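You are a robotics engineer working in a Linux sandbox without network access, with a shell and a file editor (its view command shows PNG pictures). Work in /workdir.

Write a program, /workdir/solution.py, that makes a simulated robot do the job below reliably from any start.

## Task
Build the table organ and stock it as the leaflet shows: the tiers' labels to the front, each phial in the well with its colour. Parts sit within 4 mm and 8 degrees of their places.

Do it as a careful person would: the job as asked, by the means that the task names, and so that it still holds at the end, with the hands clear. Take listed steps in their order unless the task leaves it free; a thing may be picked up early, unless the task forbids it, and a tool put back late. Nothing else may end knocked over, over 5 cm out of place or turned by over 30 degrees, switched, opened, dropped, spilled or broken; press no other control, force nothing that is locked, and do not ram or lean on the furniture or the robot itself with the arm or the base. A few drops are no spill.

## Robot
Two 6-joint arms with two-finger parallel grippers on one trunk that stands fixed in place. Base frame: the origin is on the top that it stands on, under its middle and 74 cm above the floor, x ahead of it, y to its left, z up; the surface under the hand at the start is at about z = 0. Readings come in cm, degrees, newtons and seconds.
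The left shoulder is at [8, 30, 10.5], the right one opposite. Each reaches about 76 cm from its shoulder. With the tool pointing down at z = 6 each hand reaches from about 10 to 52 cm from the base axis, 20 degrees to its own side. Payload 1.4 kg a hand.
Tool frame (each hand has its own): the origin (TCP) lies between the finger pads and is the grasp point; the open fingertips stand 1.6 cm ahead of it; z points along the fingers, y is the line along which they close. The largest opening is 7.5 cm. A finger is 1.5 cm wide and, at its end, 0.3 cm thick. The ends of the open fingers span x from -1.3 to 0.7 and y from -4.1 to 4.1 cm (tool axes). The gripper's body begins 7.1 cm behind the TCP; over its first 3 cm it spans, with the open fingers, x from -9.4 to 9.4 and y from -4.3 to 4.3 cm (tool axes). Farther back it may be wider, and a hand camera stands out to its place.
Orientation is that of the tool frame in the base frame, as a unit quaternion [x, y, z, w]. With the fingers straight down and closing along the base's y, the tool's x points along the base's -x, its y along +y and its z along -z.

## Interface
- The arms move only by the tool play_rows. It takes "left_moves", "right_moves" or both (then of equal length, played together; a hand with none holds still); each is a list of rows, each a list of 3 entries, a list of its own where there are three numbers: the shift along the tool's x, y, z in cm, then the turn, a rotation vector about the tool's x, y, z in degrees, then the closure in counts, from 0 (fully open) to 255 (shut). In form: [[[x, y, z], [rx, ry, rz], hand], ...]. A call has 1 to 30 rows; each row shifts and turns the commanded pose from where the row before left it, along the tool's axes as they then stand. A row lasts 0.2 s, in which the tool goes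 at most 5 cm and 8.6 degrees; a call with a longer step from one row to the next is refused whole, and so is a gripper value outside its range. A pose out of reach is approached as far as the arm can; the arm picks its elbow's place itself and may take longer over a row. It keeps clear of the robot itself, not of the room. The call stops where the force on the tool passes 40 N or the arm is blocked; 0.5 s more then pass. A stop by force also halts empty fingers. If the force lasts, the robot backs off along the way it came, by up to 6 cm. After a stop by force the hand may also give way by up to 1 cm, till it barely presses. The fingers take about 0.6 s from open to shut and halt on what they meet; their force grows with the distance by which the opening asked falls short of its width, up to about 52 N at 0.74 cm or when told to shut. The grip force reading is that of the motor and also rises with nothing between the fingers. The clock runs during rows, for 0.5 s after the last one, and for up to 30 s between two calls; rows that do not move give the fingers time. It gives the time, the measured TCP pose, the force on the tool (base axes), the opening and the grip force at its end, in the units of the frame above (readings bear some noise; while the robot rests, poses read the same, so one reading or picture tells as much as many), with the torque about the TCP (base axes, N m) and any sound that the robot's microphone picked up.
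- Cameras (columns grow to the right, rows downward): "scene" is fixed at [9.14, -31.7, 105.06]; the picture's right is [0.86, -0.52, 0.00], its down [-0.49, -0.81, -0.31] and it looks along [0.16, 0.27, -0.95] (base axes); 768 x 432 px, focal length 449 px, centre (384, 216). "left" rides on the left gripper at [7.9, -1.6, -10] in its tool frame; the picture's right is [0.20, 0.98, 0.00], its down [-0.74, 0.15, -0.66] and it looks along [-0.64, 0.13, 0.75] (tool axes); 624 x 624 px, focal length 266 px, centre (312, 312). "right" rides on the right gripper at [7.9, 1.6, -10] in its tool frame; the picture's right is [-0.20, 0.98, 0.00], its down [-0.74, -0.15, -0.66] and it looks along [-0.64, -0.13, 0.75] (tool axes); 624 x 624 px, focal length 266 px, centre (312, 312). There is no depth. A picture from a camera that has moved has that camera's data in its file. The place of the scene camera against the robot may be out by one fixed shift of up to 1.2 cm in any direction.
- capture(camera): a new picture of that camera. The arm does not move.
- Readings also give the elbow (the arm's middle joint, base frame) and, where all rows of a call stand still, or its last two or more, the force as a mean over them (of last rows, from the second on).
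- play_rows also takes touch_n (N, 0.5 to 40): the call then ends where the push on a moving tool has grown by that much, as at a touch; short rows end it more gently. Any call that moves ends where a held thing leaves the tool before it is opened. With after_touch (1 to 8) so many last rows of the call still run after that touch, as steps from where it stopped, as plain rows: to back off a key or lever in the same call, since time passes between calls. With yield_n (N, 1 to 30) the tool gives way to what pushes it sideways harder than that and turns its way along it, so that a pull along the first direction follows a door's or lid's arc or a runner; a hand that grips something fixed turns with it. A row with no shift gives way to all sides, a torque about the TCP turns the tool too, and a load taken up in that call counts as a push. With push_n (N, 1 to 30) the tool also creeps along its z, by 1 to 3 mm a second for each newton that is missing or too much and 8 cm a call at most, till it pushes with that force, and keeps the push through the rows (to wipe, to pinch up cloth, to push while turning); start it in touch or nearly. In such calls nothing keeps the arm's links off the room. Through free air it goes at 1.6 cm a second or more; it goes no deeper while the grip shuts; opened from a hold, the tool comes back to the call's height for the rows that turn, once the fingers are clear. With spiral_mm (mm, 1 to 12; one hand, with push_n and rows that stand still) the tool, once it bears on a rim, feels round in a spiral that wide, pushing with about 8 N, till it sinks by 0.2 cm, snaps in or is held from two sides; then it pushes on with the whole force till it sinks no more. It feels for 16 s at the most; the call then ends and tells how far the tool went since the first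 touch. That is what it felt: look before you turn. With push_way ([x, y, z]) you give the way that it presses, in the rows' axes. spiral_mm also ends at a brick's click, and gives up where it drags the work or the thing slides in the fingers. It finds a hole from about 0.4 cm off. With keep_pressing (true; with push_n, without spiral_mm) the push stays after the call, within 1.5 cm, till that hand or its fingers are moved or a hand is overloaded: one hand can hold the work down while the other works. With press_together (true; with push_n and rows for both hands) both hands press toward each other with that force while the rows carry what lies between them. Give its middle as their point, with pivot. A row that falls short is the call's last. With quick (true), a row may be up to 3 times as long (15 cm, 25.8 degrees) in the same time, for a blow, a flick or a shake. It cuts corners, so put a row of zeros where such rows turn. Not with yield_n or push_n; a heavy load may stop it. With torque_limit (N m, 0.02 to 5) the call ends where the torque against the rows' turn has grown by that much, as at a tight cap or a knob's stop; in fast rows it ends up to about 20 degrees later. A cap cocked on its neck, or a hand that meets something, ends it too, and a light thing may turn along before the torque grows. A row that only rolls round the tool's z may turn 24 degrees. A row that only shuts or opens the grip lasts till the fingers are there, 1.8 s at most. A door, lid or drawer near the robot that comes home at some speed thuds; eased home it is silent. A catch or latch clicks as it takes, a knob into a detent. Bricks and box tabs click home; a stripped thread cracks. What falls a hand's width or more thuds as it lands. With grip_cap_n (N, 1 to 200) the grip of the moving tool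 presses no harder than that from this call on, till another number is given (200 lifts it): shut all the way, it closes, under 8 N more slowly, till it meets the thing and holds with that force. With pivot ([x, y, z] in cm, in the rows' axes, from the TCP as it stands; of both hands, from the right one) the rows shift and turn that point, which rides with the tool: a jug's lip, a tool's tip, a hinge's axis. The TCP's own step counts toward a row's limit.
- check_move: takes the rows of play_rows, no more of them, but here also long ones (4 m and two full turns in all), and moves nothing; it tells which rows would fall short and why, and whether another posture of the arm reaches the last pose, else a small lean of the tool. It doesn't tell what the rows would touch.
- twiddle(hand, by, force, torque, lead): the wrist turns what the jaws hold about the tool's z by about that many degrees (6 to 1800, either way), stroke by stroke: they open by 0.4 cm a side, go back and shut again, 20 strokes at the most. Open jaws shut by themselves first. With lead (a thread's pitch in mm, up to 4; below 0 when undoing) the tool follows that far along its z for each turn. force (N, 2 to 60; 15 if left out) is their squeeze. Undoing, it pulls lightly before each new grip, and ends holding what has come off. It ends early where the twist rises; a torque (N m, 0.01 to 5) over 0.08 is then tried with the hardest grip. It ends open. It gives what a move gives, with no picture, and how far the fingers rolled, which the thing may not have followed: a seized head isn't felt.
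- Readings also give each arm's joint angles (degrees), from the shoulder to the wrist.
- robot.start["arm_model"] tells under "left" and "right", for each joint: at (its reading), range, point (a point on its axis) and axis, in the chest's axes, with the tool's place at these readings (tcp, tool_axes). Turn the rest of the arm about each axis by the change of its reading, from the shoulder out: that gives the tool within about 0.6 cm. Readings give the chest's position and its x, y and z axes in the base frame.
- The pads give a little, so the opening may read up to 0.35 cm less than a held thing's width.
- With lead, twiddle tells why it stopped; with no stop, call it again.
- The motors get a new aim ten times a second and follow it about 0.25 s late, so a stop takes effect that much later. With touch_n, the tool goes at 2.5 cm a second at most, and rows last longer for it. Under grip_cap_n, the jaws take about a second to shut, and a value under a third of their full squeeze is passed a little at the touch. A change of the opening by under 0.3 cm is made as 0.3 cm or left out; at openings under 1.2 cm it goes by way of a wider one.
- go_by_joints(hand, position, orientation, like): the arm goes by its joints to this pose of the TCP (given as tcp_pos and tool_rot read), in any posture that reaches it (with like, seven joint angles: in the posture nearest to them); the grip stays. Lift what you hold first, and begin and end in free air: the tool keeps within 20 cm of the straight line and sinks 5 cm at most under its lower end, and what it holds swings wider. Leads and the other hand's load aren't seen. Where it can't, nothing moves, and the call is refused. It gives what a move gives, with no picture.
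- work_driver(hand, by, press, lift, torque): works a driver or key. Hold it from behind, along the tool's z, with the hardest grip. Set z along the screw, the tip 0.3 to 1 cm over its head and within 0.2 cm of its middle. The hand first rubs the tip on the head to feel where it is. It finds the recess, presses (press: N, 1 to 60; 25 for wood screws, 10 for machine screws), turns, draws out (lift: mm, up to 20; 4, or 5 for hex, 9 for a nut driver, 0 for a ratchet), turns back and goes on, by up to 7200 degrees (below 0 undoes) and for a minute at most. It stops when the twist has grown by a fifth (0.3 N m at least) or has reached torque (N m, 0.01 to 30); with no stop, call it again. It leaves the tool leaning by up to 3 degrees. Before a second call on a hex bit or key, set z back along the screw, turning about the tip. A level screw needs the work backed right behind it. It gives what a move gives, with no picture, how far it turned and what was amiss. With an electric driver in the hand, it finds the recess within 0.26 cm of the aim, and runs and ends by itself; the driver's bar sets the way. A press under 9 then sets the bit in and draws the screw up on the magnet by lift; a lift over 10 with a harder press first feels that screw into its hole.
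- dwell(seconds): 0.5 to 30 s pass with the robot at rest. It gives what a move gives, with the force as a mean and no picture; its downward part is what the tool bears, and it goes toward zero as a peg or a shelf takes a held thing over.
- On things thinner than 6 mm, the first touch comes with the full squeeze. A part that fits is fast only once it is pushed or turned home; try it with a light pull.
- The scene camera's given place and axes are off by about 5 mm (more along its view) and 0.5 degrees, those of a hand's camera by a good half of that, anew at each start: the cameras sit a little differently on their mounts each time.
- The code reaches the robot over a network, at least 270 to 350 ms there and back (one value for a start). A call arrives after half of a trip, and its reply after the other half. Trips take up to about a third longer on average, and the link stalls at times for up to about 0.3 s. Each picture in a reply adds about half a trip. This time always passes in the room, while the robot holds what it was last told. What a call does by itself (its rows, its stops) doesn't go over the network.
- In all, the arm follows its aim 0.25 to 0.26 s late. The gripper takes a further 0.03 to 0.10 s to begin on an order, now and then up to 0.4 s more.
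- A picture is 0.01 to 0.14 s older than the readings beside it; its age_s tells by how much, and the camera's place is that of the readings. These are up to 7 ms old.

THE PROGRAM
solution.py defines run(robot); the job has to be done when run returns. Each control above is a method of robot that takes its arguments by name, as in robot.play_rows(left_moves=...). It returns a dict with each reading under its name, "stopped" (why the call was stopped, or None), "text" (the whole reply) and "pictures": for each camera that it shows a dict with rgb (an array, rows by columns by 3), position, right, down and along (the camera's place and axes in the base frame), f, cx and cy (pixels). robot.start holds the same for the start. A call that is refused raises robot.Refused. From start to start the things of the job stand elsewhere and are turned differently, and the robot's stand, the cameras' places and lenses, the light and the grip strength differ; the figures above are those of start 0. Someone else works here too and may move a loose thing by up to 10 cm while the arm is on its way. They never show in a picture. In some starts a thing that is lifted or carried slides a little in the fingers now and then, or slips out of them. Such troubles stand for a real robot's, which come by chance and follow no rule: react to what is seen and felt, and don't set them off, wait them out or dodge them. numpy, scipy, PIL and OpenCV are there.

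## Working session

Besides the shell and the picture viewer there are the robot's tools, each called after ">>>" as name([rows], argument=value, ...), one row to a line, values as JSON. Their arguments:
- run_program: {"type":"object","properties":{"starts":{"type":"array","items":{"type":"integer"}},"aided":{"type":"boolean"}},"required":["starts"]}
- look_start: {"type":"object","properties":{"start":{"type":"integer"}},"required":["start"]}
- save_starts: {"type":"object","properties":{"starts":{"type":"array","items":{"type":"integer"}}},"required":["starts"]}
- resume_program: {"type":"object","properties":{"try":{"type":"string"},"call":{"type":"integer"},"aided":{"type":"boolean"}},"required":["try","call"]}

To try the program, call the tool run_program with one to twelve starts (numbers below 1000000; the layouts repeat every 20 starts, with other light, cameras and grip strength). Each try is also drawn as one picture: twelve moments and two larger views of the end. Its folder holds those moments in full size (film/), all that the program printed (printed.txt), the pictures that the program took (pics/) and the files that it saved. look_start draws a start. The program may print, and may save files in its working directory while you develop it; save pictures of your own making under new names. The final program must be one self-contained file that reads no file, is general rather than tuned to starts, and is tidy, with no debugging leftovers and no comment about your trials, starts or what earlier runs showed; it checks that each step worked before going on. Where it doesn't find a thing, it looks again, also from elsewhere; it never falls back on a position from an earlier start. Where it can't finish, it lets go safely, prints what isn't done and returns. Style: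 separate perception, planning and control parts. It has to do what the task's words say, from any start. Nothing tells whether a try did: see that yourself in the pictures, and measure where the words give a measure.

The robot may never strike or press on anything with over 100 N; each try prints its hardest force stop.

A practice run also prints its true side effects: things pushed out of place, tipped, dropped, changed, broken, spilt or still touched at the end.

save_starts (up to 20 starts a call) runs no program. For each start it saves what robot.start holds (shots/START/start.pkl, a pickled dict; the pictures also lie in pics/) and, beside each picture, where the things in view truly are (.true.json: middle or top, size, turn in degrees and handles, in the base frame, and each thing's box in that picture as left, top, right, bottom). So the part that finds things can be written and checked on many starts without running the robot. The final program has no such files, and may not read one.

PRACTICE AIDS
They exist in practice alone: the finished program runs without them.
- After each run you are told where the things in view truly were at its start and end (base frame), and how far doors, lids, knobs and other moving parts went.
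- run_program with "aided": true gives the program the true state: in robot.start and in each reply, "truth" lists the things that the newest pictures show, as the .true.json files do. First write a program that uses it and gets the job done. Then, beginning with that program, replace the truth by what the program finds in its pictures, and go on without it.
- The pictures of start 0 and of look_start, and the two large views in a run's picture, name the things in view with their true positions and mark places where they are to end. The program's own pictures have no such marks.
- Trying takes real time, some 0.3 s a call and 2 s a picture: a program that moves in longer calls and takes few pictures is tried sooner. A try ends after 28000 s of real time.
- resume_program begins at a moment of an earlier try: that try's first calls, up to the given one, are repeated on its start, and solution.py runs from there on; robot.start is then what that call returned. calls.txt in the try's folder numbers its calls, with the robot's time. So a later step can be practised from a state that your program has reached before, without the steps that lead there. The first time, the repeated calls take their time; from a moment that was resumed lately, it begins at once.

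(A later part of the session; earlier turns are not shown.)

```bash
cd /workdir && cat src/a_geometry.py src/b_models.py
```

```text
"""Builds the table organ and stocks it as the leaflet shows.

The hand cameras find the parts by their edges and colours. One Kalman filter tracks the
parts together with the errors of the two arms. A planner picks grips and paths that are
clear, and each part is seated by touch and looked at afterwards.
Lengths are in cm, poses are 4 x 4 matrices in the base frame.
"""
from collections import namedtuple
from contextlib import suppress
from functools import cached_property, lru_cache, partial

import cv2
import numpy as np
from scipy.optimize import linear_sum_assignment
from scipy.spatial.transform import Rotation

RANDOM = np.random.default_rng(1)

# ======================================================================================
# Geometry
# ======================================================================================

X, Y, Z = 0, 1, 2
POINT_DOWN = np.diag([-1.0, 1.0, -1.0, 1.0])


def shift(x=0.0, y=0.0, z=0.0):
    """Translation; like all helpers here, it takes arrays as well."""
    offset = np.stack(np.broadcast_arrays(x, y, z), -1)
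    pose = np.tile(np.eye(4), offset.shape[:-1] + (1, 1))
    pose[..., :3, 3] = offset
    return pose


def turn(axis, degrees):
    angle = np.radians(degrees)
    i, j = (axis + 1) % 3, (axis + 2) % 3
    pose = np.tile(np.eye(4), np.shape(angle) + (1, 1))
    pose[..., i, i] = pose[..., j, j] = np.cos(angle)
    pose[..., j, i] = np.sin(angle)
    pose[..., i, j] = -np.sin(angle)
    return pose


def frame(rotation, position):
    pose = np.eye(4)
    pose[:3, :3] = Rotation.from_matrix(rotation).as_matrix()
    pose[:3, 3] = position
    return pose


def inverse(pose):
    back = pose.copy()
    back[..., :3, :3] = pose[..., :3, :3].swapaxes(-1, -2)
    back[..., :3, 3:] = -back[..., :3, :3] @ pose[..., :3, 3:]
    return back


def carry(pose, points):
    return points @ pose[..., :3, :3].swapaxes(-1, -2) + pose[..., None, :3, 3]


def nudge(pose, twist):
    """Shifts a pose and turns it about its own origin; the twist is in the outer axes."""
    twist = np.asarray(twist, float)
    rotation = Rotation.from_rotvec(twist[..., 3:].reshape(-1, 3)).as_matrix()
    rotation = rotation.reshape(twist.shape[:-1] + (3, 3)) @ pose[..., :3, :3]
    moved = np.tile(np.eye(4), rotation.shape[:-2] + (1, 1))
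    moved[..., :3, :3] = rotation
    moved[..., :3, 3] = pose[..., :3, 3] + twist[..., :3]
    return moved


def twist_between(start, end):
    rotation = end[..., :3, :3] @ start[..., :3, :3].swapaxes(-1, -2)
    angle = Rotation.from_matrix(rotation.reshape(-1, 3, 3)).as_rotvec()
    offset = end[..., :3, 3] - start[..., :3, 3]
    return np.concatenate([offset, angle.reshape(offset.shape)], -1)


def spread(cm, degrees):
    """Six standard deviations of a twist."""
    return np.r_[np.broadcast_to(cm, 3), np.radians(np.broadcast_to(degrees, 3))]


def length(vectors):
    return np.linalg.norm(vectors, axis=-1)


def unit(vectors):
    return vectors / (length(vectors)[..., None] + 1e-12)


def tool_pose(point, heading, tilt):
    """The fingers point down at the point, leaning by tilt toward the heading."""
    return shift(*point) @ turn(Z, heading) @ turn(Y, -np.asarray(tilt)) @ POINT_DOWN


# ======================================================================================
# Models of the kit and of the robot
# ======================================================================================

# The tool's pose on the part, the part's width there, the opening to come in with, a cost,
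# and the way (tool axes) along which the open hand leaves.
Grip = namedtuple("Grip", "pose width opening cost away", defaults=[(0, 0, -5.5)])


STEP = 0.15     # between the samples on an edge

# Brightness, red over green and blue over green, all as logarithms.
PAINTS = {"wood": (4.75, 0.33, -0.48), "dark wood": (4.5, 0.35, -0.27), "black": (4.0, 0.17, -0.12),
          "white": (5.4, 0.07, -0.11), "yellow": (5.05, 0.17, -0.87), "orange": (4.95, 0.52, -0.6),
          "green": (4.7, -0.4, -0.54), "pink": (5.15, 0.44, 0.03), "purple": (4.85, 0.35, 0.4),
          "brown": (4.6, 0.36, -0.3), "blue": (4.8, -0.22, 0.32), "red": (4.65, 0.9, -0.17)}


class Shape:
    """A part in its own frame: origin at the middle of its foot, front toward -x."""

    def __init__(self, name):
        self.name = name
        self.points = np.zeros((0, 3))      # samples on the edges
        self.tangents = np.zeros((0, 3))
        self.outlines = np.zeros((0, 4))    # samples on round sides: axis point, +-radius
        self.boxes = np.zeros((0, 2, 3))    # solids: low and high corner
        self.drums = np.zeros((0, 5))       # solids: x, y, radius, bottom, top
        self.spots = np.zeros((0, 3))       # points on the faces, with their paints
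        self.paints = []
        self.grips = []
        self.twins = np.eye(4)[None]        # turns that leave the part as it was
        self.rests = [np.eye(4)]            # the ways it can lie on a level top, upright first
        self.racks = []                     # where the board has a rack for it
        self.keys = np.zeros((1, 3))        # the points that have to meet its seat
        self.way_in = shift(z=[0, -0.5])     # poses over the rim of its seat
        self.round = False
        self.watched = False                # the other hand's camera helps to seat it
        self.squeeze = 200

    def add_edge(self, points, tangents):
        self.points = np.vstack([self.points, points])
        self.tangents = np.vstack([self.tangents, np.broadcast_to(tangents, points.shape)])

    def line(self, start, end):
        start, way = np.array(start, float), np.subtract(end, start)
        count = max(2, round(length(way) / STEP))
        self.add_edge(start + (np.arange(count)[:, None] + 0.5) / count * way, unit(way))

    def loop(self, corners):
        for start, end in zip(corners, corners[1:] + corners[:1]):
            self.line(start, end)

    def rectangle(self, xs, ys, z):
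        self.loop([(xs[i], ys[j], z) for i, j in ((0, 0), (1, 0), (1, 1), (0, 1))])

    def circle(self, x, y, z, radius):
        angle = np.linspace(0, 2 * np.pi, round(2 * np.pi * radius / STEP), endpoint=False)
        out = np.c_[np.cos(angle), np.sin(angle), 0 * angle]
        self.add_edge([x, y, z] + radius * out, np.cross([0, 0, 1], out))

    def box(self, xs, ys, zs):
        self.boxes = np.vstack([self.boxes, np.sort(np.transpose([xs, ys, zs]), 0)[None]])

    def block(self, xs, ys, zs):
        self.box(xs, ys, zs)
        for z in zs:
            self.rectangle(xs, ys, z)
        for x in xs:
            for y in ys:
                self.line((x, y, zs[0]), (x, y, zs[1]))

    def drum(self, x, y, radius, zs, outlined=False):
        self.drums = np.vstack([self.drums, (x, y, radius, *zs)])
        if outlined:
            heights = np.arange(zs[0] + STEP / 2, zs[1], STEP)
            self.outlines = np.vstack([self.outlines, [(x, y, z, way * radius)
                                                       for way in (-1, 1) for z in heights]])

    def paint(self, name, xs, ys, zs):
        spots = np.stack(np.meshgrid(xs, ys, zs), -1).reshape(-1, 3)
        self.spots = np.vstack([self.spots, spots])
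        self.paints += [name] * len(spots)

    def paint_round(self, name, radius, zs):
        for angle in np.arange(12) * np.pi / 6:
            self.paint(name, radius * np.cos(angle), radius * np.sin(angle), zs)

    def finish(self, *lying):
        reach = self.drums[:, 2:3]
        corners = np.vstack([self.boxes.reshape(-1, 3), self.points,
                             np.c_[self.drums[:, :2] - reach, self.drums[:, 3]],
                             np.c_[self.drums[:, :2] + reach, self.drums[:, 4]]])
        limits = np.transpose([corners.min(0), corners.max(0)])
        self.corners = np.stack(np.meshgrid(*limits), -1).reshape(-1, 3)
        self.middle = limits.mean(1)
        self.radius = length(self.corners - self.middle).max()
        inner = RANDOM.uniform(*limits.T, (3000, 3))
        self.core = inner[self.distance(inner) < -0.3][:30]
        self.rests += [self.grounded(attitude) for attitude in lying]
        return self

    def grounded(self, poses):
        """The poses, raised or lowered till the part just touches z = 0."""
        return shift(z=-carry(poses, self.corners)[..., Z].min(-1)) @ poses

    def edges_from(self, eye):
        """Edge samples and their tangents, with the outlines as seen from the eye."""
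        toward, radius = eye[:2] - self.outlines[:, :2], self.outlines[:, 3:]
        sine = np.minimum(abs(radius) / length(toward)[:, None], 1)
        toward = unit(toward)
        rim = self.outlines[:, :3].copy()
        rim[:, :2] += abs(radius) * sine * toward
        rim[:, :2] += radius * np.sqrt(1 - sine ** 2) * toward[:, ::-1] * [1, -1]
        return (np.vstack([self.points, rim]),
                np.vstack([self.tangents, np.tile([0, 0, 1.0], (len(rim), 1))]))

    def hides(self, eye, points, skin=0.04):
        """Which of the points lie behind this part as seen from the eye."""
        ray = points - eye
        end = 1 - 0.1 / length(ray)[:, None]
        with np.errstate(all="ignore"):
            low = (self.boxes[:, 0] + skin - eye) / ray[:, None]
            high = (self.boxes[:, 1] - skin - eye) / ray[:, None]
            enter, leave = np.minimum(low, high).max(2), np.maximum(low, high).min(2)
            hidden = ((enter < leave) & (enter < end) & (leave > 0)).any(1)
            offset = eye[:2] - self.drums[:, :2]
            a, b = (ray[:, :2] ** 2).sum(1)[:, None], ray[:, :2] @ offset.T
            root = np.sqrt(b * b - a * ((offset ** 2).sum(1) - (self.drums[:, 2] - skin) ** 2))
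            low = (self.drums[:, 3] + skin - eye[2]) / ray[:, 2:]
            high = (self.drums[:, 4] - skin - eye[2]) / ray[:, 2:]
            enter = np.maximum((-b - root) / a, np.minimum(low, high))
            leave = np.minimum((-b + root) / a, np.maximum(low, high))
            return hidden | ((enter < leave) & (enter < end) & (leave > 0)).any(1)

    def distance(self, points):
        """Signed distance of the points from the solids."""
        x, y, z = np.ascontiguousarray(points.T)
        nearest = np.full(len(points), np.inf)
        outside = [[np.maximum(lo - v, v - hi) for v, lo, hi in zip((x, y, z), *box)]
                   for box in self.boxes]
        outside += [[np.hypot(x - cx, y - cy) - radius, np.maximum(bottom - z, z - top)]
                    for cx, cy, radius, bottom, top in self.drums]
        for parts in outside:
            away = np.sqrt(sum(np.maximum(part, 0) ** 2 for part in parts))
            nearest = np.minimum(nearest, away + np.minimum(np.maximum.reduce(parts), 0))
        return nearest

    @cached_property
    def hull(self):
        """Balls that stand for the part while it is carried."""
        axes = [np.linspace(lo, hi, int((hi - lo) / 1.5) + 2)
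                for lo, hi in zip(self.corners.min(0), self.corners.max(0))]
        inner = np.stack(np.meshgrid(*axes), -1).reshape(-1, 3)
        points = np.vstack([inner[self.distance(inner) < 0.05], self.points[::12]])
        return np.c_[points, np.zeros(len(points))]


BOARD_TOP = 1.2
PLINTH_TOP = 1.59
CHANNEL_X, CHANNEL_Y, CHANNEL_TOP = 2.0, 8.8, 2.76
RING_X, RING_TOP = -9.19, 2.39
STEPS = ((-8.48, 2.38), (-3.57, 4.96), (1.44, 7.57))     # front edge and height
PIN_XS, PIN_HEIGHT = (-6.2, -1.19, 3.82), 1.43
POST_X, POST_TOP, FORK_X, FORK_BOTTOM = 6.34, 14.98, 7.41, 12.52
TIER_TOP, WELL_FLOOR, WELL_YS = 1.67, 0.5, (5.0, 0.0, -5.0)
RACK_X, SIDE_RACK_YS, CREST_RACK_Y = 1.0, (14.5, 19.0), -14.5
LEAFLET_LEAN = 29.2
FOOT = 0.03     # a part's rounded bottom edge shows this far up


def board_shape():
    """The work board with its racks, in the frame of the plinth that stands on it."""
    shape = Shape("board")
    shape.rectangle((-12.48, 14.31), (-39.3, 40.9), FOOT)
    shape.box((-12.48, 14.31), (-39.3, 40.9), (-BOARD_TOP, 0))
    for y, gap in zip((*SIDE_RACK_YS, CREST_RACK_Y), (0.74, 0.74, 0.62)):
        for way in (-1, 1):
            ys = (y + way * gap, y + way * (gap + 0.51))
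            shape.box((RACK_X - 6, RACK_X + 6), ys, (0, 1.2))
            shape.rectangle((RACK_X - 6, RACK_X + 6), ys, 1.2)
    return shape.finish()


def plinth_shape():
    shape = Shape("plinth")
    shape.block((-11.43, 11.35), (-10.95, 10.95), (FOOT, PLINTH_TOP))
    ends, inner = (CHANNEL_X - 9.1, CHANNEL_X + 9.1), (CHANNEL_X - 8.54, CHANNEL_X + 8.54)
    for y in (-CHANNEL_Y, CHANNEL_Y):
        for z in (PLINTH_TOP, CHANNEL_TOP):
            shape.rectangle(ends, (y - 1.24, y + 1.24), z)
        for way in (-1, 1):
            shape.line((inner[0], y + way * 0.54, 2.58), (inner[1], y + way * 0.54, 2.58))
            shape.box(ends, (y + way * 0.54, y + way * 1.24), (PLINTH_TOP, 2.58))
            shape.box(ends, (y + way * 0.9, y + way * 1.24), (PLINTH_TOP, CHANNEL_TOP))
        for xs in zip(ends, inner):
            shape.line((xs[1], y - 0.54, 2.72), (xs[1], y + 0.54, 2.72))
            shape.box(xs, (y - 1.24, y + 1.24), (PLINTH_TOP, CHANNEL_TOP))
    for z, radius in ((RING_TOP, 1.56), (RING_TOP, 1.72), (PLINTH_TOP, 1.72)):
        shape.circle(RING_X, 0, z, radius)
    shape.drum(RING_X, 0, 1.71, (PLINTH_TOP, RING_TOP))
    shape.paint("dark wood", (-4, 0, 4, 8), (-5, 0, 5), PLINTH_TOP)
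    shape.paint("dark wood", -9.3, (-9, -7, -4, 4, 7, 9), PLINTH_TOP)
    return shape.finish()


def leaflet_shape():
    """The sheet lies in the y-z plane of this frame; its stand is behind it."""
    shape = Shape("leaflet")
    shape.loop([(0, -21.1, 0), (0, 21.1, 0), (0, 21.1, 30.15), (0, -21.1, 30.15)])
    for depth, bottom in ((1, 0), (4, 2), (9, 5), (14, 7.6)):
        shape.box((0, depth), (-21.1, 21.1), (bottom, 30.15 - 0.5 * bottom))
    shape.paint("white", -0.05, np.linspace(-19, 19, 9), (0.5, 29.7))
    shape.paint("white", -0.05, (-20.6, 20.6), np.linspace(3, 27, 6))
    shape.rests = [shift(z=0.2) @ turn(Y, LEAFLET_LEAN)]
    return shape.finish()


def side_shape():
    shape = Shape("side")
    fronts = [x for x, _ in STEPS] + [POST_X]
    slot = (FORK_X - 0.435, FORK_X + 0.435)
    profile = [(-8.48, FOOT)]
    for (x, z), back, pin in zip(STEPS, fronts[1:], PIN_XS):
        profile += [(x, z), (back, z)]
        shape.box((x, 8.48), (-0.485, 0.485), (0, z))
        shape.drum(pin, 0, 0.345, (z, z + 1.2), outlined=True)
        for height, radius in ((0, 0.345), (1.28, 0.345), (PIN_HEIGHT, 0.2)):
            shape.circle(pin, 0, z + height, radius)
        shape.paint("wood", (x + 1.2, x + 3.6), (-0.5, 0.5), (z - 0.7, z / 2 + 0.6))
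        shape.paint("wood", (x + 0.8, x + 4), 0, z)
        shape.paint("wood", x, 0, z - 0.6)
    profile += [(POST_X, POST_TOP), (slot[0], POST_TOP), (slot[0], FORK_BOTTOM),
                (slot[1], FORK_BOTTOM), (slot[1], POST_TOP), (8.48, POST_TOP), (8.48, FOOT)]
    for y in (-0.485, 0.485):
        shape.loop([(x, y, z) for x, z in profile])
    for x, z in profile:
        shape.line((x, -0.45, z), (x, 0.45, z))
    shape.box((POST_X, 8.48), (-0.485, 0.485), (0, FORK_BOTTOM))
    for xs in ((POST_X, slot[0]), (slot[1], 8.48)):
        shape.box(xs, (-0.485, 0.485), (0, POST_TOP))
    shape.paint("wood", FORK_X, (-0.5, 0.5), (3, 6, 9, 11.5))
    shape.paint("wood", POST_X, 0, (9.5, 12))
    shape.keys = np.array([(-8.5, 0, 0), (8.5, 0, 0)])
    shape.racks = [shift(RACK_X, y) @ turn(Z, way) for y in SIDE_RACK_YS for way in (0, 180)]
    # The channel's ends have no lead-in: the heel goes in first and slides back to the wall.
    x, z, pitch = np.transpose([(-0.35, 0, 3), (-0.35, -0.5, 3), (0.2, -0.5, 3), (0.2, -0.5, 0)])
    shape.way_in = shift(8.5 + x, 0, z) @ turn(Y, pitch) @ shift(-8.5)
    # By the top step; by the post from the front or from behind; across the post when it lies flat.
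    for x, z, heading, cost in ((2.9, 5.7, 0, 0), (3.4, 6.1, 0, 0.3), (FORK_X, 11.8, 0, 4), (FORK_X, 11.8, 180, 4)):
        for tilt in range(25 if z < 7 else 15, 61, 5):
            shape.grips.append(Grip(tool_pose((x, 0, z), heading, tilt), 0.94, 2.6, cost + abs(tilt - 35) / 20))
    for heading in (-90, 90):
        for tilt in (-45, -52, -60):
            tips = tool_pose((FORK_X, 0, 10.9), heading, tilt)
            shape.grips.append(Grip(tips @ shift(z=-1.75), 2.1, 3.8, 8, (0, 0, -3.5)))
    return shape.finish(turn(X, 90), turn(X, -90))


def crest_shape():
    shape = Shape("crest")
    shape.block((-0.363, 0.363), (-10.34, 10.34), (0.08, 4.35))
    for way in (-1, 1):
        shape.block((-0.67, 0.67), (way * 7.57, way * 8.12), (1.42, 4.36))
    shape.paint("dark wood", (-0.38, 0.38), (-9.4, -6.8, 6.8, 9.4), (1.8, 3.2))
    shape.paint("dark wood", (-0.38, 0.38), (-4, 0, 4), 3.9)
    shape.paint("dark wood", 0, np.linspace(-6, 6, 5), 4.3)
    shape.twins = turn(Z, np.array([0, 180]))
    shape.racks = [shift(RACK_X, CREST_RACK_Y) @ turn(Z, 90)]
    shape.watched = True
    x, z, pitch = np.transpose([(0.25, 0, -7), (0.25, -0.1, -7), (-0.3, -0.3, -7), (-0.3, -0.7, -6),
                                (-0.1, -1, 0)])
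    shape.way_in = shift(x, 0, z) @ turn(Y, pitch)
    shape.keys = np.array([(0, -CHANNEL_Y, 0), (0, CHANNEL_Y, 0)])
    for y, z, cost in ((0, 3.4, 0), (1.5, 3.3, 0.6), (-3, 3.3, 1.5)):
        for tilt in range(10, 61, 5):
            pose = tool_pose((0, y, z), 90, tilt)
            shape.grips.append(Grip(pose, 0.72, 2.6, cost + abs(tilt - 30) / 20, 3.4 * pose[Z, :3]))
    # By its top and bottom edges, when it lies flat.
    for heading in (-90, 90):
        for tilt in (10, 20, 30, 40):
            tips = shift(0.05, 0, 2.2) @ turn(Y, -90) @ tool_pose((0, 0, 0), heading, tilt)
            shape.grips.append(Grip(tips @ shift(z=-1.55), 4.3, 5.8, 8, (0, 0, -3.5)))
    return shape.finish(turn(Y, 90))


def tier_shape():
    shape = Shape("tier")
    shape.block((-2.3, 2.3), (-10, 10), (FOOT, TIER_TOP))
    for y in (-CHANNEL_Y, CHANNEL_Y):
        shape.circle(0, y, TIER_TOP, 0.4)
    for y in WELL_YS:
        shape.circle(0, y, TIER_TOP, 1.4)
    shape.paint("own", (-1.6, 0, 1.6), (-7.4, -2.5, 2.5, 7.4), TIER_TOP)
    shape.paint("own", (-1.5, 1.5), (-9.3, 9.3), (0, TIER_TOP))
    shape.paint("own", (-2.3, 2.3), (-9, 9), 0.8)
    shape.keys = np.array([(0, -CHANNEL_Y, 0), (0, CHANNEL_Y, 0)])
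    # A finger in each of two wells; one in the middle well and one on the front; right across.
    for x, y, headings, width, opening, cost in (
            (0, -2.5, (0, 180), 2.1, 3.9, 0), (0, 2.5, (0, 180), 2.1, 3.9, 0),
            (-1.75, 0, (-90, 90), 0.8, 2.6, 1.5), (0, 0, (-90, 90), 4.55, 6.0, 0)):
        for heading in headings:
            for tilt in (10, 15, 20, 25, 30):
                tips = tool_pose((x, y, WELL_FLOOR + 0.42), heading, tilt)
                shape.grips.append(Grip(tips @ shift(0.05, 0, -1.55), width, opening,
                                        cost + abs(tilt - 20) / 15, (0, 0, -3.5)))
    return shape.finish(turn(Y, 90), turn(Y, 180), turn(Y, 270))


def round_grips(shape, heights, width):
    """Grips at each lean, from straight above to that for a piece that lies on its side."""
    shape.round, shape.squeeze = True, 35
    shape.twins = turn(Z, np.arange(0, 360, 10))
    for height, cost in heights:
        for tilt in [*range(15, 66, 5), *range(80, 131, 10), -60, -70, -80]:
            pose = tool_pose((0, 0, height), 0, tilt) @ shift(z=-0.4 if 0 < tilt < 55 else -0.75)
            shape.grips.append(Grip(pose, width, width + 1.55, cost + min(abs(tilt - 30), 40) / 20))


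def phial_shape():
    shape = Shape("phial")
    shape.drum(0, 0, 1.35, (0.13, 3.61), outlined=True)
    shape.drum(0, 0, 1.05, (4.29, 5.92), outlined=True)
    shape.drum(0, 0, 1.05, (3.4, 4.5))
    for z, radius in ((0.13, 1.35), (1.27, 1.35), (4.29, 1.05), (5.92, 1.05)):
        shape.circle(0, 0, z, radius)
    shape.paint("own", (-0.45, 0, 0.45), (-0.45, 0, 0.45), 5.95)
    shape.paint_round("own", 1.06, 5.1)
    shape.paint_round("black", 1.36, 0.65)
    round_grips(shape, ((2.9, 0), (3.2, 0.3)), 2.65)
    return shape.finish(turn(Y, 90))


def pot_shape():
    shape = Shape("pot")
    shape.drum(0, 0, 1.4, (0, 3.39), outlined=True)
    for z, radius in ((FOOT, 1.4), (3.39, 1.4), (3.39, 1.15)):
        shape.circle(0, 0, z, radius)
    shape.drum(0, 0, 0.6, (3.39, 6.1))
    shape.paint_round("white", 1.43, (0.9, 2.5))
    shape.paint_round("black", 0.88, 3.4)
    shape.paint("white", (-0.2, 0.2), (-0.2, 0.2), 6.1)
    shape.paint("white", (-0.6, 0.6), (-0.6, 0.6), -0.01)
    round_grips(shape, ((2.4, 0), (2.7, 0.3)), 2.7)
    return shape.finish(turn(Y, 90))


BOARD, PLINTH, LEAFLET = board_shape(), plinth_shape(), leaflet_shape()
SIDE, CREST, TIER, PHIAL, POT = side_shape(), crest_shape(), tier_shape(), phial_shape(), pot_shape()

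# Cuts through a finger: z, near and far x, thickness (tool axes).
FINGER = ((1.55, 0.8, -0.55, 0.3), (0.8, 0.8, -1.2, 0.33), (0, 0.8, -1.8, 0.42),
          (-0.7, 0.8, -2.35, 0.55), (-1.4, 0.8, -2.9, 0.7), (-2.5, 0.7, -3.8, 1.25),
          (-3.8, 0.6, -5.5, 1.85), (-5.1, 0.5, -7.9, 2.5), (-6.3, 0.5, -9.2, 2.5))


def hand_balls(opening, sign):
    """Balls (centre, radius) that stand for the hand; sign is -1 for the left one."""
    balls = []
    for z, near, far, thickness in FINGER:
        for x in np.linspace(near, far, round((near - far) / (1 - z / 6)) + 1):
            for y in (opening / 2, opening / 2 + thickness):
                balls += [(x, y, z, 0), (x, -y, z, 0)]
    for x in np.linspace(-8.7, -0.9, 6):
        balls += [(x, y, -7.3, 0.9) for y in np.linspace(-3.6, 3.6, 5)]
    balls += [(x, y, -9.4, 2.2) for x in (-7.6, -4.8, -2) for y in (-2.5, 0, 2.5)]
    balls += [(-4.4, 0, -17.5, 9), (8.73, 1.7 * sign, -11.2, 2.3)]
    balls += [(x, 0.2 * x * sign, -12, 1.3) for x in (2, 4, 6)]
    return np.array(balls)


def finger_outline(opening):
    """The edges of the open fingers that the hand's camera sees."""
    shape = Shape("fingers")
    near = ((0.81, 0.1, 1.55), (0.81, 0.65, -1.36), (0.51, 2.5, -5.14), (0.51, 2.5, -6.3))
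    far = ((0.81, 0, 1.55), (-0.53, 0, 1.55), (-2.19, 0, -0.5), (-3.22, 0, -2.1), (-4.34, 0, -3.7))
    for way in (-1, 1):
        for chain in (near, far):
            chain = (np.array(chain) + [0, opening / 2, 0]) * [1, way, 1]
            for start, end in zip(chain, chain[1:]):
                shape.line(start, end)
    return shape.finish()


def fixture_shape():
    """The camera pole between the arms, and the arms' feet."""
    shape = Shape("fixtures")
    shape.drum(2, 0, 5, (0, 60))
    for y in (-30, 30):
        shape.drum(6, y, 6, (0, 15))
    return shape.finish()


def hand_shape(sway):
    """The other hand, with room for it to sway."""
    shape = Shape("hand")
    shape.box((-10, 1), (-6.5, 6.5), (-7, 1.6))
    shape.box((-14 - sway, 11 + sway), (-6 - sway, 6 + sway), (-27, -7 + sway))
    return shape.finish()


FIXTURES, IDLE_HAND, BUSY_HAND = fixture_shape(), hand_shape(0), hand_shape(2.5)


class Linkage:
    """One arm's kinematics. The left arm (sign -1) is the mirror image of the right one."""

    UPPER, FORE, BEND, WRIST = 26.4, 25.22, -13.76, 7.4
    SHOULDER, HAND = np.array([2.0, 10.5]), np.array([4.4, 0.0, 16.65])
    LOW = np.array([-110, -80, 28, -87, 12, -117])
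    HIGH = np.array([110, 110, 160, 87, 168, 117])

    def __init__(self, sign):
        self.sign = sign
        self.foot = np.array([6.0, -30.0 * sign, 0.0])

    def links(self, joints):
        """Shoulder, elbow, pitch joint and wrist as (reach, height), and the last link's angle."""
        angles = np.cumsum(joints[..., 1:4], -1) + [0, self.BEND, 0]
        steps = np.stack([np.sin(np.radians(angles)), np.cos(np.radians(angles))], -1)
        steps = steps * [[self.UPPER], [self.FORE], [self.WRIST]]
        steps = np.concatenate([0 * steps[..., :1, :] + self.SHOULDER, steps], -2)
        return np.cumsum(steps, -2), angles[..., 2]

    def forward(self, joints):
        points, pitch = self.links(joints)
        return (shift(*self.foot) @ turn(Z, self.sign * joints[..., 0])
                @ shift(points[..., 3, 0], 0, points[..., 3, 1]) @ turn(Y, pitch)
                @ turn(X, self.sign * (joints[..., 4] - 90))
                @ turn(Z, self.sign * joints[..., 5]) @ shift(*self.HAND))

    def backward(self, tool):
        """Joint angles for a tool pose; out of reach, the elbow comes out below its range."""
        wrist = tool[..., :3, 3] - tool[..., :3, :3] @ self.HAND - self.foot
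        swing = np.degrees(np.arctan2(wrist[..., Y], wrist[..., X]))
        axes = turn(Z, -swing) @ tool
        pitch = np.arctan2(axes[..., 0, 2], axes[..., 2, 2]) % (2 * np.pi)
        yaw = -np.degrees(np.arcsin(np.clip(axes[..., 1, 2], -1, 1)))
        roll = np.degrees(np.arctan2(axes[..., 1, 0], axes[..., 1, 1]))
        out = length(wrist[..., :2]) - self.WRIST * np.sin(pitch) - self.SHOULDER[0]
        up = wrist[..., Z] - self.WRIST * np.cos(pitch) - self.SHOULDER[1]
        cosine = (out ** 2 + up ** 2 - self.UPPER ** 2 - self.FORE ** 2) / (2 * self.UPPER * self.FORE)
        fold = np.arccos(np.clip(cosine, -1, 1))
        lean = np.degrees(np.arctan2(out, up) - np.arctan2(
            self.FORE * np.sin(fold), self.UPPER + self.FORE * np.cos(fold)))
        elbow = np.degrees(fold) - self.BEND
        return np.stack([self.sign * swing, lean, elbow, np.degrees(pitch) - lean - elbow,
                         90 + self.sign * yaw, self.sign * roll], -1)

    def margin(self, joints):
        """Degrees left to the nearest end of a joint's useful range."""
        return np.minimum(joints - self.LOW, self.HIGH - joints).min(-1)

    def gravity_levers(self, joints):
        """How far the hand's weight sinks per turn of each joint, in units of 30 cm a radian."""
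        probes = joints[..., None, :] + np.vstack([np.zeros(6), np.eye(6)])
        height = (self.forward(probes) @ [-4, 0, -11, 1])[..., Z]
        return np.degrees(height[..., :1] - height[..., 1:]) / 30
```

```bash
cd /workdir && cat src/d_perception.py
```

```text
class View:
    """A hand camera at a pose, and the part of its picture that the hand leaves free."""

    def __init__(self, arm):
        self.arm, self.camera = arm, arm.camera()
        self.size, self.focal, self.centre = arm.size, arm.focal, arm.centre
        self.other_hand = arm.other.tool()
        covered = np.zeros(self.size[::-1], np.uint8)
        lens = nudge(arm.mount, arm.errors[MOUNT])
        balls = hand_balls(arm.width, arm.sign)
        fingers = balls[balls[:, 3] == 0, :3]
        for way in (-1, 1):
            for piece in (fingers[:, Z] > -1.5, fingers[:, Z] < -1.3):
                outline = self.project(fingers[piece & (way * fingers[:, Y] >= 0)], lens)
                cv2.fillConvexPoly(covered, cv2.convexHull(outline.astype(np.int32)), 1)
        covered[int(self.project(np.array([[0.6, 0, -6.2]]), lens)[0, 1]):] = 1
        self.free = cv2.dilate(covered, np.ones((11, 11), np.uint8)) == 0
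        self.free[:3] = self.free[-3:] = self.free[:, :3] = self.free[:, -3:] = False

    def project(self, points, camera=None):
        seen = carry(inverse(self.camera if camera is None else camera), points)
        return self.centre + self.focal * seen[..., :2] / np.maximum(seen[..., 2:], 0.3)

    def cells(self, pixels):
        """Row and column indices; what is outside of the picture lands on its border."""
        cells = np.clip(pixels + 0.5, 0, self.size - 1).astype(int)
        return cells[..., 1], cells[..., 0]

    def normals(self, points, tangents, camera=None):
        along = self.project(points + 0.02 * tangents, camera) - self.project(points, camera)
        return unit(along)[..., ::-1] * [1, -1]

    def edge_samples(self, shape, pose, spacing=4):
        """The shape's edge samples, thinned to lie about so many pixels apart."""
        camera = inverse(pose) @ self.camera
        points, tangents = shape.edges_from(camera[:3, 3])
        apart = length(self.project(points + STEP * tangents, camera) - self.project(points, camera))
        kept = np.arange(len(points)) * 0.618034 % 1 < apart / spacing
        return points[kept], tangents[kept]

    def outline_of(self, shape, pose):
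        """The edge samples that would show if nothing else were in the way."""
        points = self.edge_samples(shape, pose)[0]
        return points[~shape.hides((inverse(pose) @ self.camera)[:3, 3], points)]


def tone_of(rgb):
    """Colours in the terms of PAINTS."""
    return np.log(rgb + 25) @ np.float32([[1 / 3, 1, 0], [1 / 3, -1, -1], [1 / 3, 0, 1]])


def paint_miss(tones, name):
    """How unlike the paint the tones are, in standard deviations; gloss and shade may pale or deepen it."""
    brightness, hue = PAINTS[name][0], np.float32(PAINTS[name][1:])
    depth = np.clip(tones[..., 1:] @ hue / (hue @ hue), 0.7, 1.2)
    return np.hypot((tones[..., 0] - brightness) / 0.4, length(tones[..., 1:] - depth[..., None] * hue) / 0.1)


class EdgeField:
    """For eight directions: how much of an edge lies at or near each pixel."""

    def __init__(self, sharp, free):
        self.maps, self.free = {0: sharp * free}, free

    def blurred(self, reach):
        if reach not in self.maps:
            disc = cv2.getStructuringElement(cv2.MORPH_ELLIPSE, (reach + 1, reach + 1))
            self.maps[reach] = np.array([cv2.GaussianBlur(cv2.dilate(sharp, disc), (0, 0), reach / 2)
                                         for sharp in self.maps[0]]) * self.free
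        return self.maps[reach]

    def near(self, cells, normals, reach):
        return self.blurred(reach)[(self.direction(normals), *cells)] / 255

    def without(self, cells, normals, free):
        """The field with these edges rubbed out."""
        known = np.zeros_like(self.maps[0])
        for aside in (-1, 0, 1):
            known[((self.direction(normals) + aside) % 8, *cells)] = 1
        disc = cv2.getStructuringElement(cv2.MORPH_ELLIPSE, (5, 5))
        return EdgeField(self.maps[0] >> 2 * np.array([cv2.dilate(each, disc) for each in known]), free)

    @staticmethod
    def direction(normals):
        return np.rint(np.arctan2(normals[..., 1], normals[..., 0]) * 8 / np.pi).astype(int) % 8


class Picture(View):
    """A picture taken by a hand camera, with the edges and paints in it."""

    def __init__(self, rgb, arm):
        super().__init__(arm)
        self.rgb = cv2.GaussianBlur(rgb.astype(np.float32), (0, 0), 0.6)
        self.tones = tone_of(self.rgb)
        self.paint_maps, self.explained, self.matched = {}, {}, {}

    @cached_property
    def edges(self):
        levels = cv2.GaussianBlur(np.log(self.rgb + 25), (0, 0), 0.7)
        gx, gy = cv2.Sobel(levels, -1, 1, 0) / 8, cv2.Sobel(levels, -1, 0, 1) / 8
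        xx, xy, yy = (gx * gx).sum(2), (gx * gy).sum(2), (gy * gy).sum(2)
        slopes = [np.sqrt(abs(xx * c * c + 2 * xy * c * s + yy * s * s))
                  for c, s in np.float32([(np.cos(a), np.sin(a)) for a in np.arange(8) * np.pi / 8])]
        maps = [np.tanh(np.maximum(slopes[i] - 1.5 * slopes[i - 4] - 0.004, 0) / 0.04) for i in range(8)]
        return EdgeField((255 * np.array(maps)).astype(np.uint8), self.free)

    def paint_map(self, name):
        if name not in self.paint_maps:
            likeness = np.exp(-0.5 * paint_miss(self.tones, name) ** 2)
            self.paint_maps[name] = (255 * likeness).astype(np.uint8)
        return self.paint_maps[name]

    def seek(self, pose, root, points, tangents):
        """Twists of the pose that bring the edge samples, which ride on it, onto edges; best first.

        The twists that are tried spread as the root times a normal variable.
        """
        pixels = self.project(points)
        _, patch, crowd = np.unique(pixels // 40, axis=0, return_inverse=True, return_counts=True)
        chosen = np.argsort(RANDOM.random(len(points)) * crowd[patch.ravel()])[:250]
        normals, points = self.normals(points[chosen], tangents[chosen]), carry(inverse(pose), points[chosen])

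        def moved(draws):
            return self.project(points, inverse(nudge(pose, draws @ root.T)) @ self.camera)

        def rate(draws, reach):
            cells = self.cells(moved(draws))
            return (self.edges.near(cells, normals, reach).mean(1) / (self.free[cells].mean(1) + 0.1)
                    - 0.001 * length(draws) ** 2)

        axes = np.eye(root.shape[1])
        slopes = (moved(0.01 * axes) - pixels[chosen]).reshape(len(axes), -1) / 0.01
        metric = slopes @ slopes.T / len(points)
        blur = np.sqrt(np.trace(metric))
        if blur < 1.5:
            return np.zeros((1, 6))
        draws = 1.6 * RANDOM.normal(size=(int(np.clip(2 * blur ** 3, 300, 10000)), len(axes)))
        for reach, kept in [(8, 150), (8, 80)] * bool(blur > 6) + [(4, 40), (4, 16), (2, 8), (2, 4)]:
            whiten = np.linalg.cholesky(metric / reach ** 2 + axes)
            draws = draws[best_apart(draws @ whiten, rate(draws, reach), kept, 1.5)]
            near = np.repeat(draws, 1200 // kept, 0)
            draws = np.vstack([draws, near + 0.4 * RANDOM.normal(size=near.shape) @ np.linalg.inv(whiten)])
        return draws[best_apart(draws @ whiten, rate(draws, 2), 4 if blur > 6 else 1, 3)] @ root.T

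    def edges_across(self, pixels, normals, reach):
        """Offsets and strengths of the five strongest edges along each normal."""
        offsets = np.arange(-reach - 1, reach + 1.01, 0.5)
        profile = 0
        for aside in (-1, 0, 1):
            at = (pixels + aside * normals[:, ::-1] * [1, -1])[:, None] + offsets[:, None] * normals[:, None]
            profile = profile + cv2.remap(self.rgb, at.astype(np.float32), None, cv2.INTER_LINEAR,
                                          borderMode=cv2.BORDER_REPLICATE) / 3
        slope = length(profile[:, 2:] - profile[:, :-2])
        before, here, after = slope[:, :-2], slope[:, 1:-1], slope[:, 2:]
        peak = (here >= before) & (here > after)
        places = offsets[2:-2] + peak * 0.25 * (before - after) / np.minimum(before - 2 * here + after, -1e-6)
        contrast = here / (length(profile[:, 2:-2]) + 40)
        strength = peak * contrast ** 2 / (contrast ** 2 + 0.06 ** 2)
        strongest = np.argsort(-strength, 1)[:, :5]
        return np.take_along_axis(places, strongest, 1), np.take_along_axis(strength, strongest, 1)


class EdgeMatch:
    """The picture's edges near a part's visible edge samples."""

    def __init__(self, picture, pose, points, tangents, reach):
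        points, tangents = carry(pose, points), tangents @ pose[:3, :3].T
        pixels, normals = picture.project(points), picture.normals(points, tangents)
        depth = carry(inverse(picture.camera), points)[:, Z:]
        slope = np.c_[picture.focal * normals, -(normals * (pixels - picture.centre)).sum(1)] / depth
        slope = slope @ picture.camera[:3, :3].T
        self.jacobian = np.c_[slope, np.cross(points - pose[:3, 3], slope)]
        self.model_error = 0.02 * picture.focal / depth[:, 0]
        self.places, self.strengths = picture.edges_across(pixels, normals, reach)

    def weigh(self, twist, tolerance):
        """Where the edges lie once the part has moved by the twist, and how sure each is."""
        miss = (self.places - (self.jacobian @ twist)[:, None]) / np.hypot(tolerance, self.model_error)[:, None]
        weights = self.strengths * np.exp(-0.5 * miss ** 2)
        total = weights.sum(1)
        return (weights * self.places).sum(1) / (total + 1e-9), total / (total + 0.25)


def best_apart(places, scores, count, apart):
    """The indices of the best scores, leaving out those whose places are close to a better one's."""
    left, chosen = np.argsort(-scores), []
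    while len(left) and len(chosen) < count:
        chosen.append(left[0])
        left = left[abs(places[left] - places[left[0]]).max(1) > apart]
    return chosen


def bears_out(thing, points, found):
    """Whether enough of a thing's edge samples were found, in each of its thirds as well."""
    if thing.shape in (BOARD, LEAFLET):
        return found.mean() > MATCHED - 0.1
    along = np.ptp(thing.shape.corners, axis=0).argmax()
    third = np.digitize(points[:, along], np.linspace(*np.sort(thing.shape.corners[:, along])[[0, -1]], 4)[1:3])
    worst = ((np.bincount(third, found) + 8) / (np.bincount(third) + 12)).min()
    return found.mean() > MATCHED + 0.07 * thing.missed and worst > MATCHED - 0.08


def label_line(face, z):
    """Points along a tier's front (-1) or back (1) face."""
    return np.array([(2.33 * face, y, z) for y in np.arange(-7.5, 7.6, 0.25)])


def transport(source, target):
    """Turns a twist about one point into the same motion about another."""
    matrix = np.eye(6)
    matrix[:3, 3:] = np.cross(np.eye(3), target - source).T
    return matrix


def both_axes(rotation):
    return np.kron(np.eye(2), rotation[:3, :3])


class Fit(namedtuple("Fit", "change cov found")):
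    """A change of the states, their covariance after it, and how surely each edge sample was found."""

    @property
    def quality(self):
        found = np.concatenate(list(self.found.values()))
        return found.sum() / (len(found) + 4)


class World:
    """The arms and the things, with the joint uncertainty of all of them."""

    EDGE_BIAS = spread(0.02, 0.12)      # what one picture can't tell about a part's pose

    def __init__(self, start):
        self.arms = [Arm("left", start, 0), Arm("right", start, 30)]
        self.arms[0].other, self.arms[1].other = self.arms[::-1]
        self.things = {name: Thing(name, 60 + 6 * i) for i, name in enumerate(KIT)}
        self.cov = np.diag(np.r_[Arm.PRIOR, Arm.PRIOR, np.zeros(6 * len(KIT))] ** 2)

    def __getitem__(self, name):
        return self.things[name]

    def known(self):
        return [thing for thing in self.things.values() if thing.local is not None]

    def missing(self):
        return [thing for thing in self.things.values() if thing.local is None or thing.missed]

    def layout(self):
        """The poses of the known things that no hand holds, by name."""
        return {thing.name: thing.pose for thing in self.known() if not thing.holder}

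    def rename(self, things, names):
        """Swaps the names among things that are alike."""
        for thing, name in zip(things, names):
            thing.name, self.things[name] = name, thing

    def rewrite(self, slots, rows, noise):
        """Makes these states the linear function of all states that rows gives, plus noise."""
        change = np.eye(len(self.cov))
        change[slots] = rows
        self.cov = change @ self.cov @ change.T
        self.cov[slots, slots] += np.diag(np.square(noise))

    def own_rows(self, slots):
        return np.eye(len(self.cov))[slots]

    def arm_rows(self, arm, camera):
        """The pose of the arm's camera or tool, and its twist as a function of the states."""
        probes = arm.errors + 1e-4 * np.vstack([np.zeros(30), np.eye(30)])
        poses = arm.camera(probes) if camera else arm.tool(errors=probes)
        return poses[0], twist_between(poses[0], poses[1:]).T / 1e-4 @ self.own_rows(arm.slots)

    def thing_rows(self, thing):
        if not thing.holder:
            return self.own_rows(thing.slots)
        tool, rows = self.arm_rows(thing.holder, False)
        return (transport(tool[:3, 3], thing.pose[:3, 3]) @ rows
                + both_axes(tool) @ self.own_rows(thing.slots))

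    def age(self, arm):
        """The slack of a joint is drawn anew as the joint turns."""
        kept = np.exp(-abs(arm.joints - arm.seen_at) / 12 - 0.01)
        slots = slice(arm.slots.start + SLACK.start, arm.slots.stop)
        self.rewrite(slots, kept[:, None] * self.own_rows(slots), Arm.SLACK_SPREAD * np.sqrt(1 - kept ** 2))
        arm.errors[SLACK] *= kept
        arm.seen_at = arm.joints

    def put(self, thing, pose, doubt):
        """Starts a thing afresh at this pose."""
        thing.local = inverse(thing.holder.tool()) @ pose if thing.holder else pose
        thing.missed, thing.fell_at, thing.seated, thing.label_votes = False, None, False, 0
        self.rewrite(thing.slots, 0, doubt)

    def loosen(self, thing, doubt):
        """The thing may have moved by this much; a held one turns about the grip."""
        lever = transport(np.zeros(3), thing.local[:3, 3]) if thing.holder else np.eye(6)
        self.cov[thing.slots, thing.slots] += lever @ np.diag(doubt ** 2) @ lever.T

    def jolt(self, things, doubt):
        """The things may have been pushed about as one."""
        levers = sum(self.own_rows(thing.slots).T @ transport(things[0].pose[:3, 3], thing.pose[:3, 3])
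                     for thing in things)
        self.cov += levers @ np.diag(doubt ** 2) @ levers.T

    def correct(self, change):
        for arm in self.arms:
            arm.errors += change[arm.slots]
        for thing in self.known():
            thing.local = nudge(thing.local, change[thing.slots])

    def assume(self, rows, values, doubt):
        """Takes in that rows times the states' errors has these values."""
        gain = self.cov @ rows.T @ np.linalg.inv(rows @ self.cov @ rows.T + np.diag(np.square(doubt)))
        self.correct(gain @ values)
        self.cov -= gain @ rows @ self.cov

    def attach(self, thing, arm, held):
        """The fingers have shut on the thing, and drawn it into the plane of the pose held."""
        self.age(arm)
        tool, rows = self.arm_rows(arm, False)
        rows = self.own_rows(thing.slots) - transport(tool[:3, 3], thing.pose[:3, 3]) @ rows
        self.rewrite(thing.slots, both_axes(tool).T @ rows, np.zeros(6))
        thing.local, thing.holder, arm.load = inverse(tool) @ thing.pose, arm, thing
        self.loosen(thing, spread((0.04, 0.5, 0.04), (3, 0.4, 3)))
        drawn = [1, 3, 5]
        about_grip = transport(thing.local[:3, 3], np.zeros(3))[drawn]
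        self.assume(about_grip @ self.own_rows(thing.slots),
                    about_grip @ twist_between(thing.local, held), spread(0.08, 0.6)[drawn])

    def detach(self, thing, doubt):
        arm = thing.holder
        self.age(arm)
        self.rewrite(thing.slots, self.thing_rows(thing), doubt)
        thing.local, thing.holder, arm.load = thing.pose, None, None

    def lose(self, thing):
        """The thing has fallen out of the hand."""
        thing.fell_at = carry(thing.pose, thing.shape.middle[None])[0]
        thing.holder.load = thing.holder = thing.local = None

    def visible(self, view, points, without=None):
        """Which points are in view, and hidden neither by a hand nor by a known thing."""
        seen = view.free[view.cells(view.project(points))]
        solids = [(thing.shape, thing.pose) for thing in self.known() if thing is not without]
        for shape, pose in solids + [(IDLE_HAND, view.other_hand)]:
            if seen.any():
                back = inverse(pose)
                seen[seen] = ~shape.hides((back @ view.camera)[:3, 3], carry(back, points[seen]))
        return seen

    def samples(self, view, thing):
        pose = thing.pose
        points, tangents = view.edge_samples(thing.shape, pose)
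        seen = self.visible(view, carry(pose, points))
        return points[seen], tangents[seen]

    def relative_rows(self, picture, things):
        """The things' twists as the camera sees them, as a function of the states."""
        camera, rows = self.arm_rows(picture.arm, True)
        return np.vstack([self.thing_rows(thing) - transport(camera[:3, 3], thing.pose[:3, 3]) @ rows
                          for thing in things])

    def align(self, picture, samples):
        """First guesses of the states' errors, from a search over the camera's likely poses."""
        anchor = max(samples, key=lambda thing: len(samples[thing][0]))
        rows = self.relative_rows(picture, [anchor])
        doubt = rows @ self.cov @ rows.T + np.diag(self.EDGE_BIAS ** 2)
        points = np.vstack([carry(thing.pose, samples[thing][0]) for thing in samples])
        tangents = np.vstack([samples[thing][1] @ thing.pose[:3, :3].T for thing in samples])
        twists = picture.seek(anchor.pose, np.linalg.cholesky(doubt), points, tangents)
        return twists @ np.linalg.solve(doubt, rows @ self.cov)

    def fit(self, picture, samples, change):
        """Fits the things' edges, starting from a change of the states."""
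        things = list(samples)
        rows = self.relative_rows(picture, things)
        doubt = rows @ self.cov @ rows.T + np.diag(np.tile(self.EDGE_BIAS ** 2, len(things)))
        twists = rows @ change
        poses = [thing.pose for thing in things]
        blocks = [slice(6 * i, 6 * i + 6) for i in range(len(things))]
        for tolerances in ((3, 3, 2.3, 2.3, 1.7, 1.7, 1.3), (1.3, 1, 1, 0.8, 0.8, 0.8)):
            begin = twists
            matches = [EdgeMatch(picture, nudge(pose, begin[block]), *samples[thing], 2 * tolerances[0] + 2)
                       for thing, pose, block in zip(things, poses, blocks)]
            for tolerance in tolerances:
                information, pull, found = np.zeros(doubt.shape), np.zeros(len(doubt)), {}
                for thing, match, block in zip(things, matches, blocks):
                    places, weights = match.weigh((twists - begin)[block], tolerance)
                    weighted = match.jacobian.T * weights / (1 + match.model_error ** 2)
                    information[block, block] = weighted @ match.jacobian
                    pull[block] = weighted @ (places + match.jacobian @ begin[block])
                    found[thing] = weights
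                solved = np.linalg.inv(np.eye(len(doubt)) + information @ doubt)
                twists = doubt @ solved @ pull
        gain = self.cov @ rows.T @ solved
        return Fit(gain @ pull, self.cov - gain @ information @ rows @ self.cov, found)

    def take_in(self, picture, fit, samples):
        self.correct(fit.change)
        self.cov = (fit.cov + fit.cov.T) / 2
        picture.camera = picture.arm.camera()
        picture.matched.update({thing: fit.found[thing].mean() for thing in samples})

    def slides(self, picture, thing):
        """Poses (tool frame) to which a held thing may have slid or turned between the fingers."""
        tool, pose = thing.holder.tool(), thing.pose
        across = tool[:3, Y]
        down = across[Z] * across - [0, 0, 1]
        ways = [np.r_[down, 0, 0, 0], np.r_[0.25 * np.cross(across, unit(down)), 0, 0, 0], np.r_[0, 0, 0, 0.1 * across]]
        root = transport((tool @ [0, 0, 1, 1])[:3], pose[:3, 3]) @ np.transpose(ways)
        points, tangents = picture.edge_samples(thing.shape, pose)
        shown = ~thing.shape.hides((inverse(pose) @ picture.camera)[:3, 3], points)
        shown &= carry(inverse(picture.camera) @ pose, points)[:, Z] > 2
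        shown &= (abs(picture.project(carry(pose, points)) - picture.centre) < 0.6 * picture.size).all(1)
        if shown.sum() < 12:
            return []
        twists = picture.seek(pose, root, carry(pose, points[shown]), tangents[shown] @ pose[:3, :3].T)
        return inverse(tool) @ nudge(pose, twists)

    def follow(self, picture, thing):
        """Fits a held thing: where it was, or where it has slid if that fits clearly better."""
        held, before, options = thing.local, self.cov, []
        for local in [held, held.copy(), *self.slides(picture, thing)]:
            thing.local, self.cov = local, before.copy()
            if local is not held:
                self.loosen(thing, SLID)
            samples = {thing: self.samples(picture, thing)}
            if len(samples[thing][0]) >= 12:
                fit = self.fit(picture, samples, np.zeros(len(before)))
                corners = thing.shape.corners
                moved = length(carry(nudge(local, fit.change[thing.slots]), corners) - carry(held, corners)).max()
                options.append((fit.quality - (0.012 + 0.012 * moved) * (local is not held), local, fit, samples))
        thing.local, self.cov = held, before
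        if options:
            rating, local, fit, samples = max(options, key=lambda option: option[0])
            picture.quality[thing], picture.counts[thing] = fit.quality, len(samples[thing][0])  #DEV
            if rating > MATCHED:
                thing.local = local
                self.take_in(picture, fit, samples)
                if local is not held: log("  SLID", thing.name, round(options[0][0], 2), round(fit.quality, 2), twist_between(thing.holder.tool() @ held, thing.pose) * [1, 1, 1, 57, 57, 57])  #DEV

    def compare(self, picture):
        """Fits the things that stand about, and notes which of them aren't where they were."""
        samples = {thing: self.samples(picture, thing) for thing in self.known() if not thing.holder}
        samples = {thing: seen for thing, seen in samples.items() if len(seen[0]) >= 12}
        picture.counts.update({thing: len(seen[0]) for thing, seen in samples.items()})  #DEV
        if not samples:
            return
        fits = [self.fit(picture, samples, guess) for guess in self.align(picture, samples)]
        fit = max(fits, key=lambda each: each.quality)
        if len(fits) > 1:
            fit = self.fit(picture, samples, fit.change)
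        picture.quality.update({thing: found.mean() for thing, found in fit.found.items()})  #DEV
        picture.raw = (fit, samples)  #DEV
        if len(fits) > 1 and fit.quality < MATCHED - 0.05:
            return
        found = fit.found
        matched = {thing: seen for thing, seen in samples.items() if bears_out(thing, seen[0], found[thing])}
        if matched:
            self.take_in(picture, fit if len(matched) == len(samples) else self.fit(picture, matched, fit.change), matched)
        for thing, (points, _) in samples.items():
            if thing.shape not in (BOARD, LEAFLET) and len(points) >= 45:
                if len(points) > 0.5 * len(picture.outline_of(thing.shape, thing.pose)):
                    thing.missed = thing not in matched

    def observe(self, picture):
        """Takes a picture in, and notes in it which things it bore out."""
        arm = picture.arm
        self.age(arm)
        picture.camera = arm.camera()
        picture.counts, picture.quality = {}, {}  #DEV
        if arm.load:
            self.follow(picture, arm.load)
        self.compare(picture)
        if arm.other.load:
            self.follow(picture, arm.other.load)
        for thing in picture.matched:
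            self.read_colours(picture, thing)

    def read_colours(self, picture, thing):
        if thing.shape is TIER:
            self.read_label(picture, thing)
        elif thing.shape is PHIAL and not thing.holder:
            cap = carry(thing.pose, PHIAL.spots[np.array(PHIAL.paints) == "own"])
            tones = picture.tones[picture.cells(picture.project(cap[self.visible(picture, cap)]))]
            if len(tones) >= 8:
                thing.cap_misses.append([np.minimum(paint_miss(tones, COLOURS[name]), 4).mean() for name in WELLS])

    def read_label(self, picture, tier):
        """The label makes one long face ripple in colour; turns the tier round if that is its back."""
        for face in (-1, 1):
            low, middle, high = (carry(tier.pose, label_line(face, z)) for z in (0.35, 0.85, 1.35))
            height = (picture.project(high) - picture.project(low)) * picture.normals(middle, tier.pose[:3, Y])
            seen = self.visible(picture, low) & self.visible(picture, high) & (abs(height.sum(1)) > 4)
            if seen.mean() > 0.5:
                tones = picture.tones[picture.cells(picture.project(middle[seen]))]
                ripple = np.percentile(length(tones[3:] - tones[:-3]), 70)
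                vote = int(ripple > 0.11) - int(ripple < 0.07)
                tier.label_votes = min(tier.label_votes - face * vote, 3)
        if tier.label_votes < 0:
            tier.local, tier.label_votes = tier.local @ turn(Z, 180), -tier.label_votes

    def sort_phials(self):
        """Gives the phials that are still loose the names that suit their caps best."""
        loose = [self[name] for name in WELLS if not self[name].seated]
        columns = [list(WELLS).index(thing.name) for thing in loose]
        misses = [np.mean(thing.cap_misses or np.zeros((1, len(WELLS))), 0)[columns] for thing in loose]
        if loose:
            self.rename(loose, [loose[i].name for i in linear_sum_assignment(misses)[1]])

    def sight_fingers(self, picture):
        """Finds how the camera sits on its mount, from the outline of the open fingers."""
        arm, outline = picture.arm, finger_outline(picture.arm.width)
        twist, doubt = np.zeros(6), np.diag(spread(0.3, 0.25) ** 2)
        picture.camera = lens = nudge(arm.mount, arm.errors[MOUNT])
        for tolerance in (6, 5, 4, 3, 2, 1.5, 1, 1, 0.8):
            match = EdgeMatch(picture, nudge(np.eye(4), twist), outline.points[::2], outline.tangents[::2],
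                              2 * tolerance + 2)
            begin = twist
            for _ in range(3):
                places, weights = match.weigh(twist - begin, tolerance)
                weighted = match.jacobian.T * weights
                twist = np.linalg.solve(weighted @ match.jacobian + np.linalg.inv(doubt),
                                        weighted @ (places + match.jacobian @ begin))
        if weights.mean() > MATCHED:
            rows = -transport(lens[:3, 3], np.zeros(3)) @ self.own_rows(arm.slots)[MOUNT]
            self.assume(rows[:3], twist[:3], np.full(3, 0.06))
        picture.camera = arm.camera()
        log("fingers", arm.name, round(weights.mean(), 2), twist[:3])  #DEV
```

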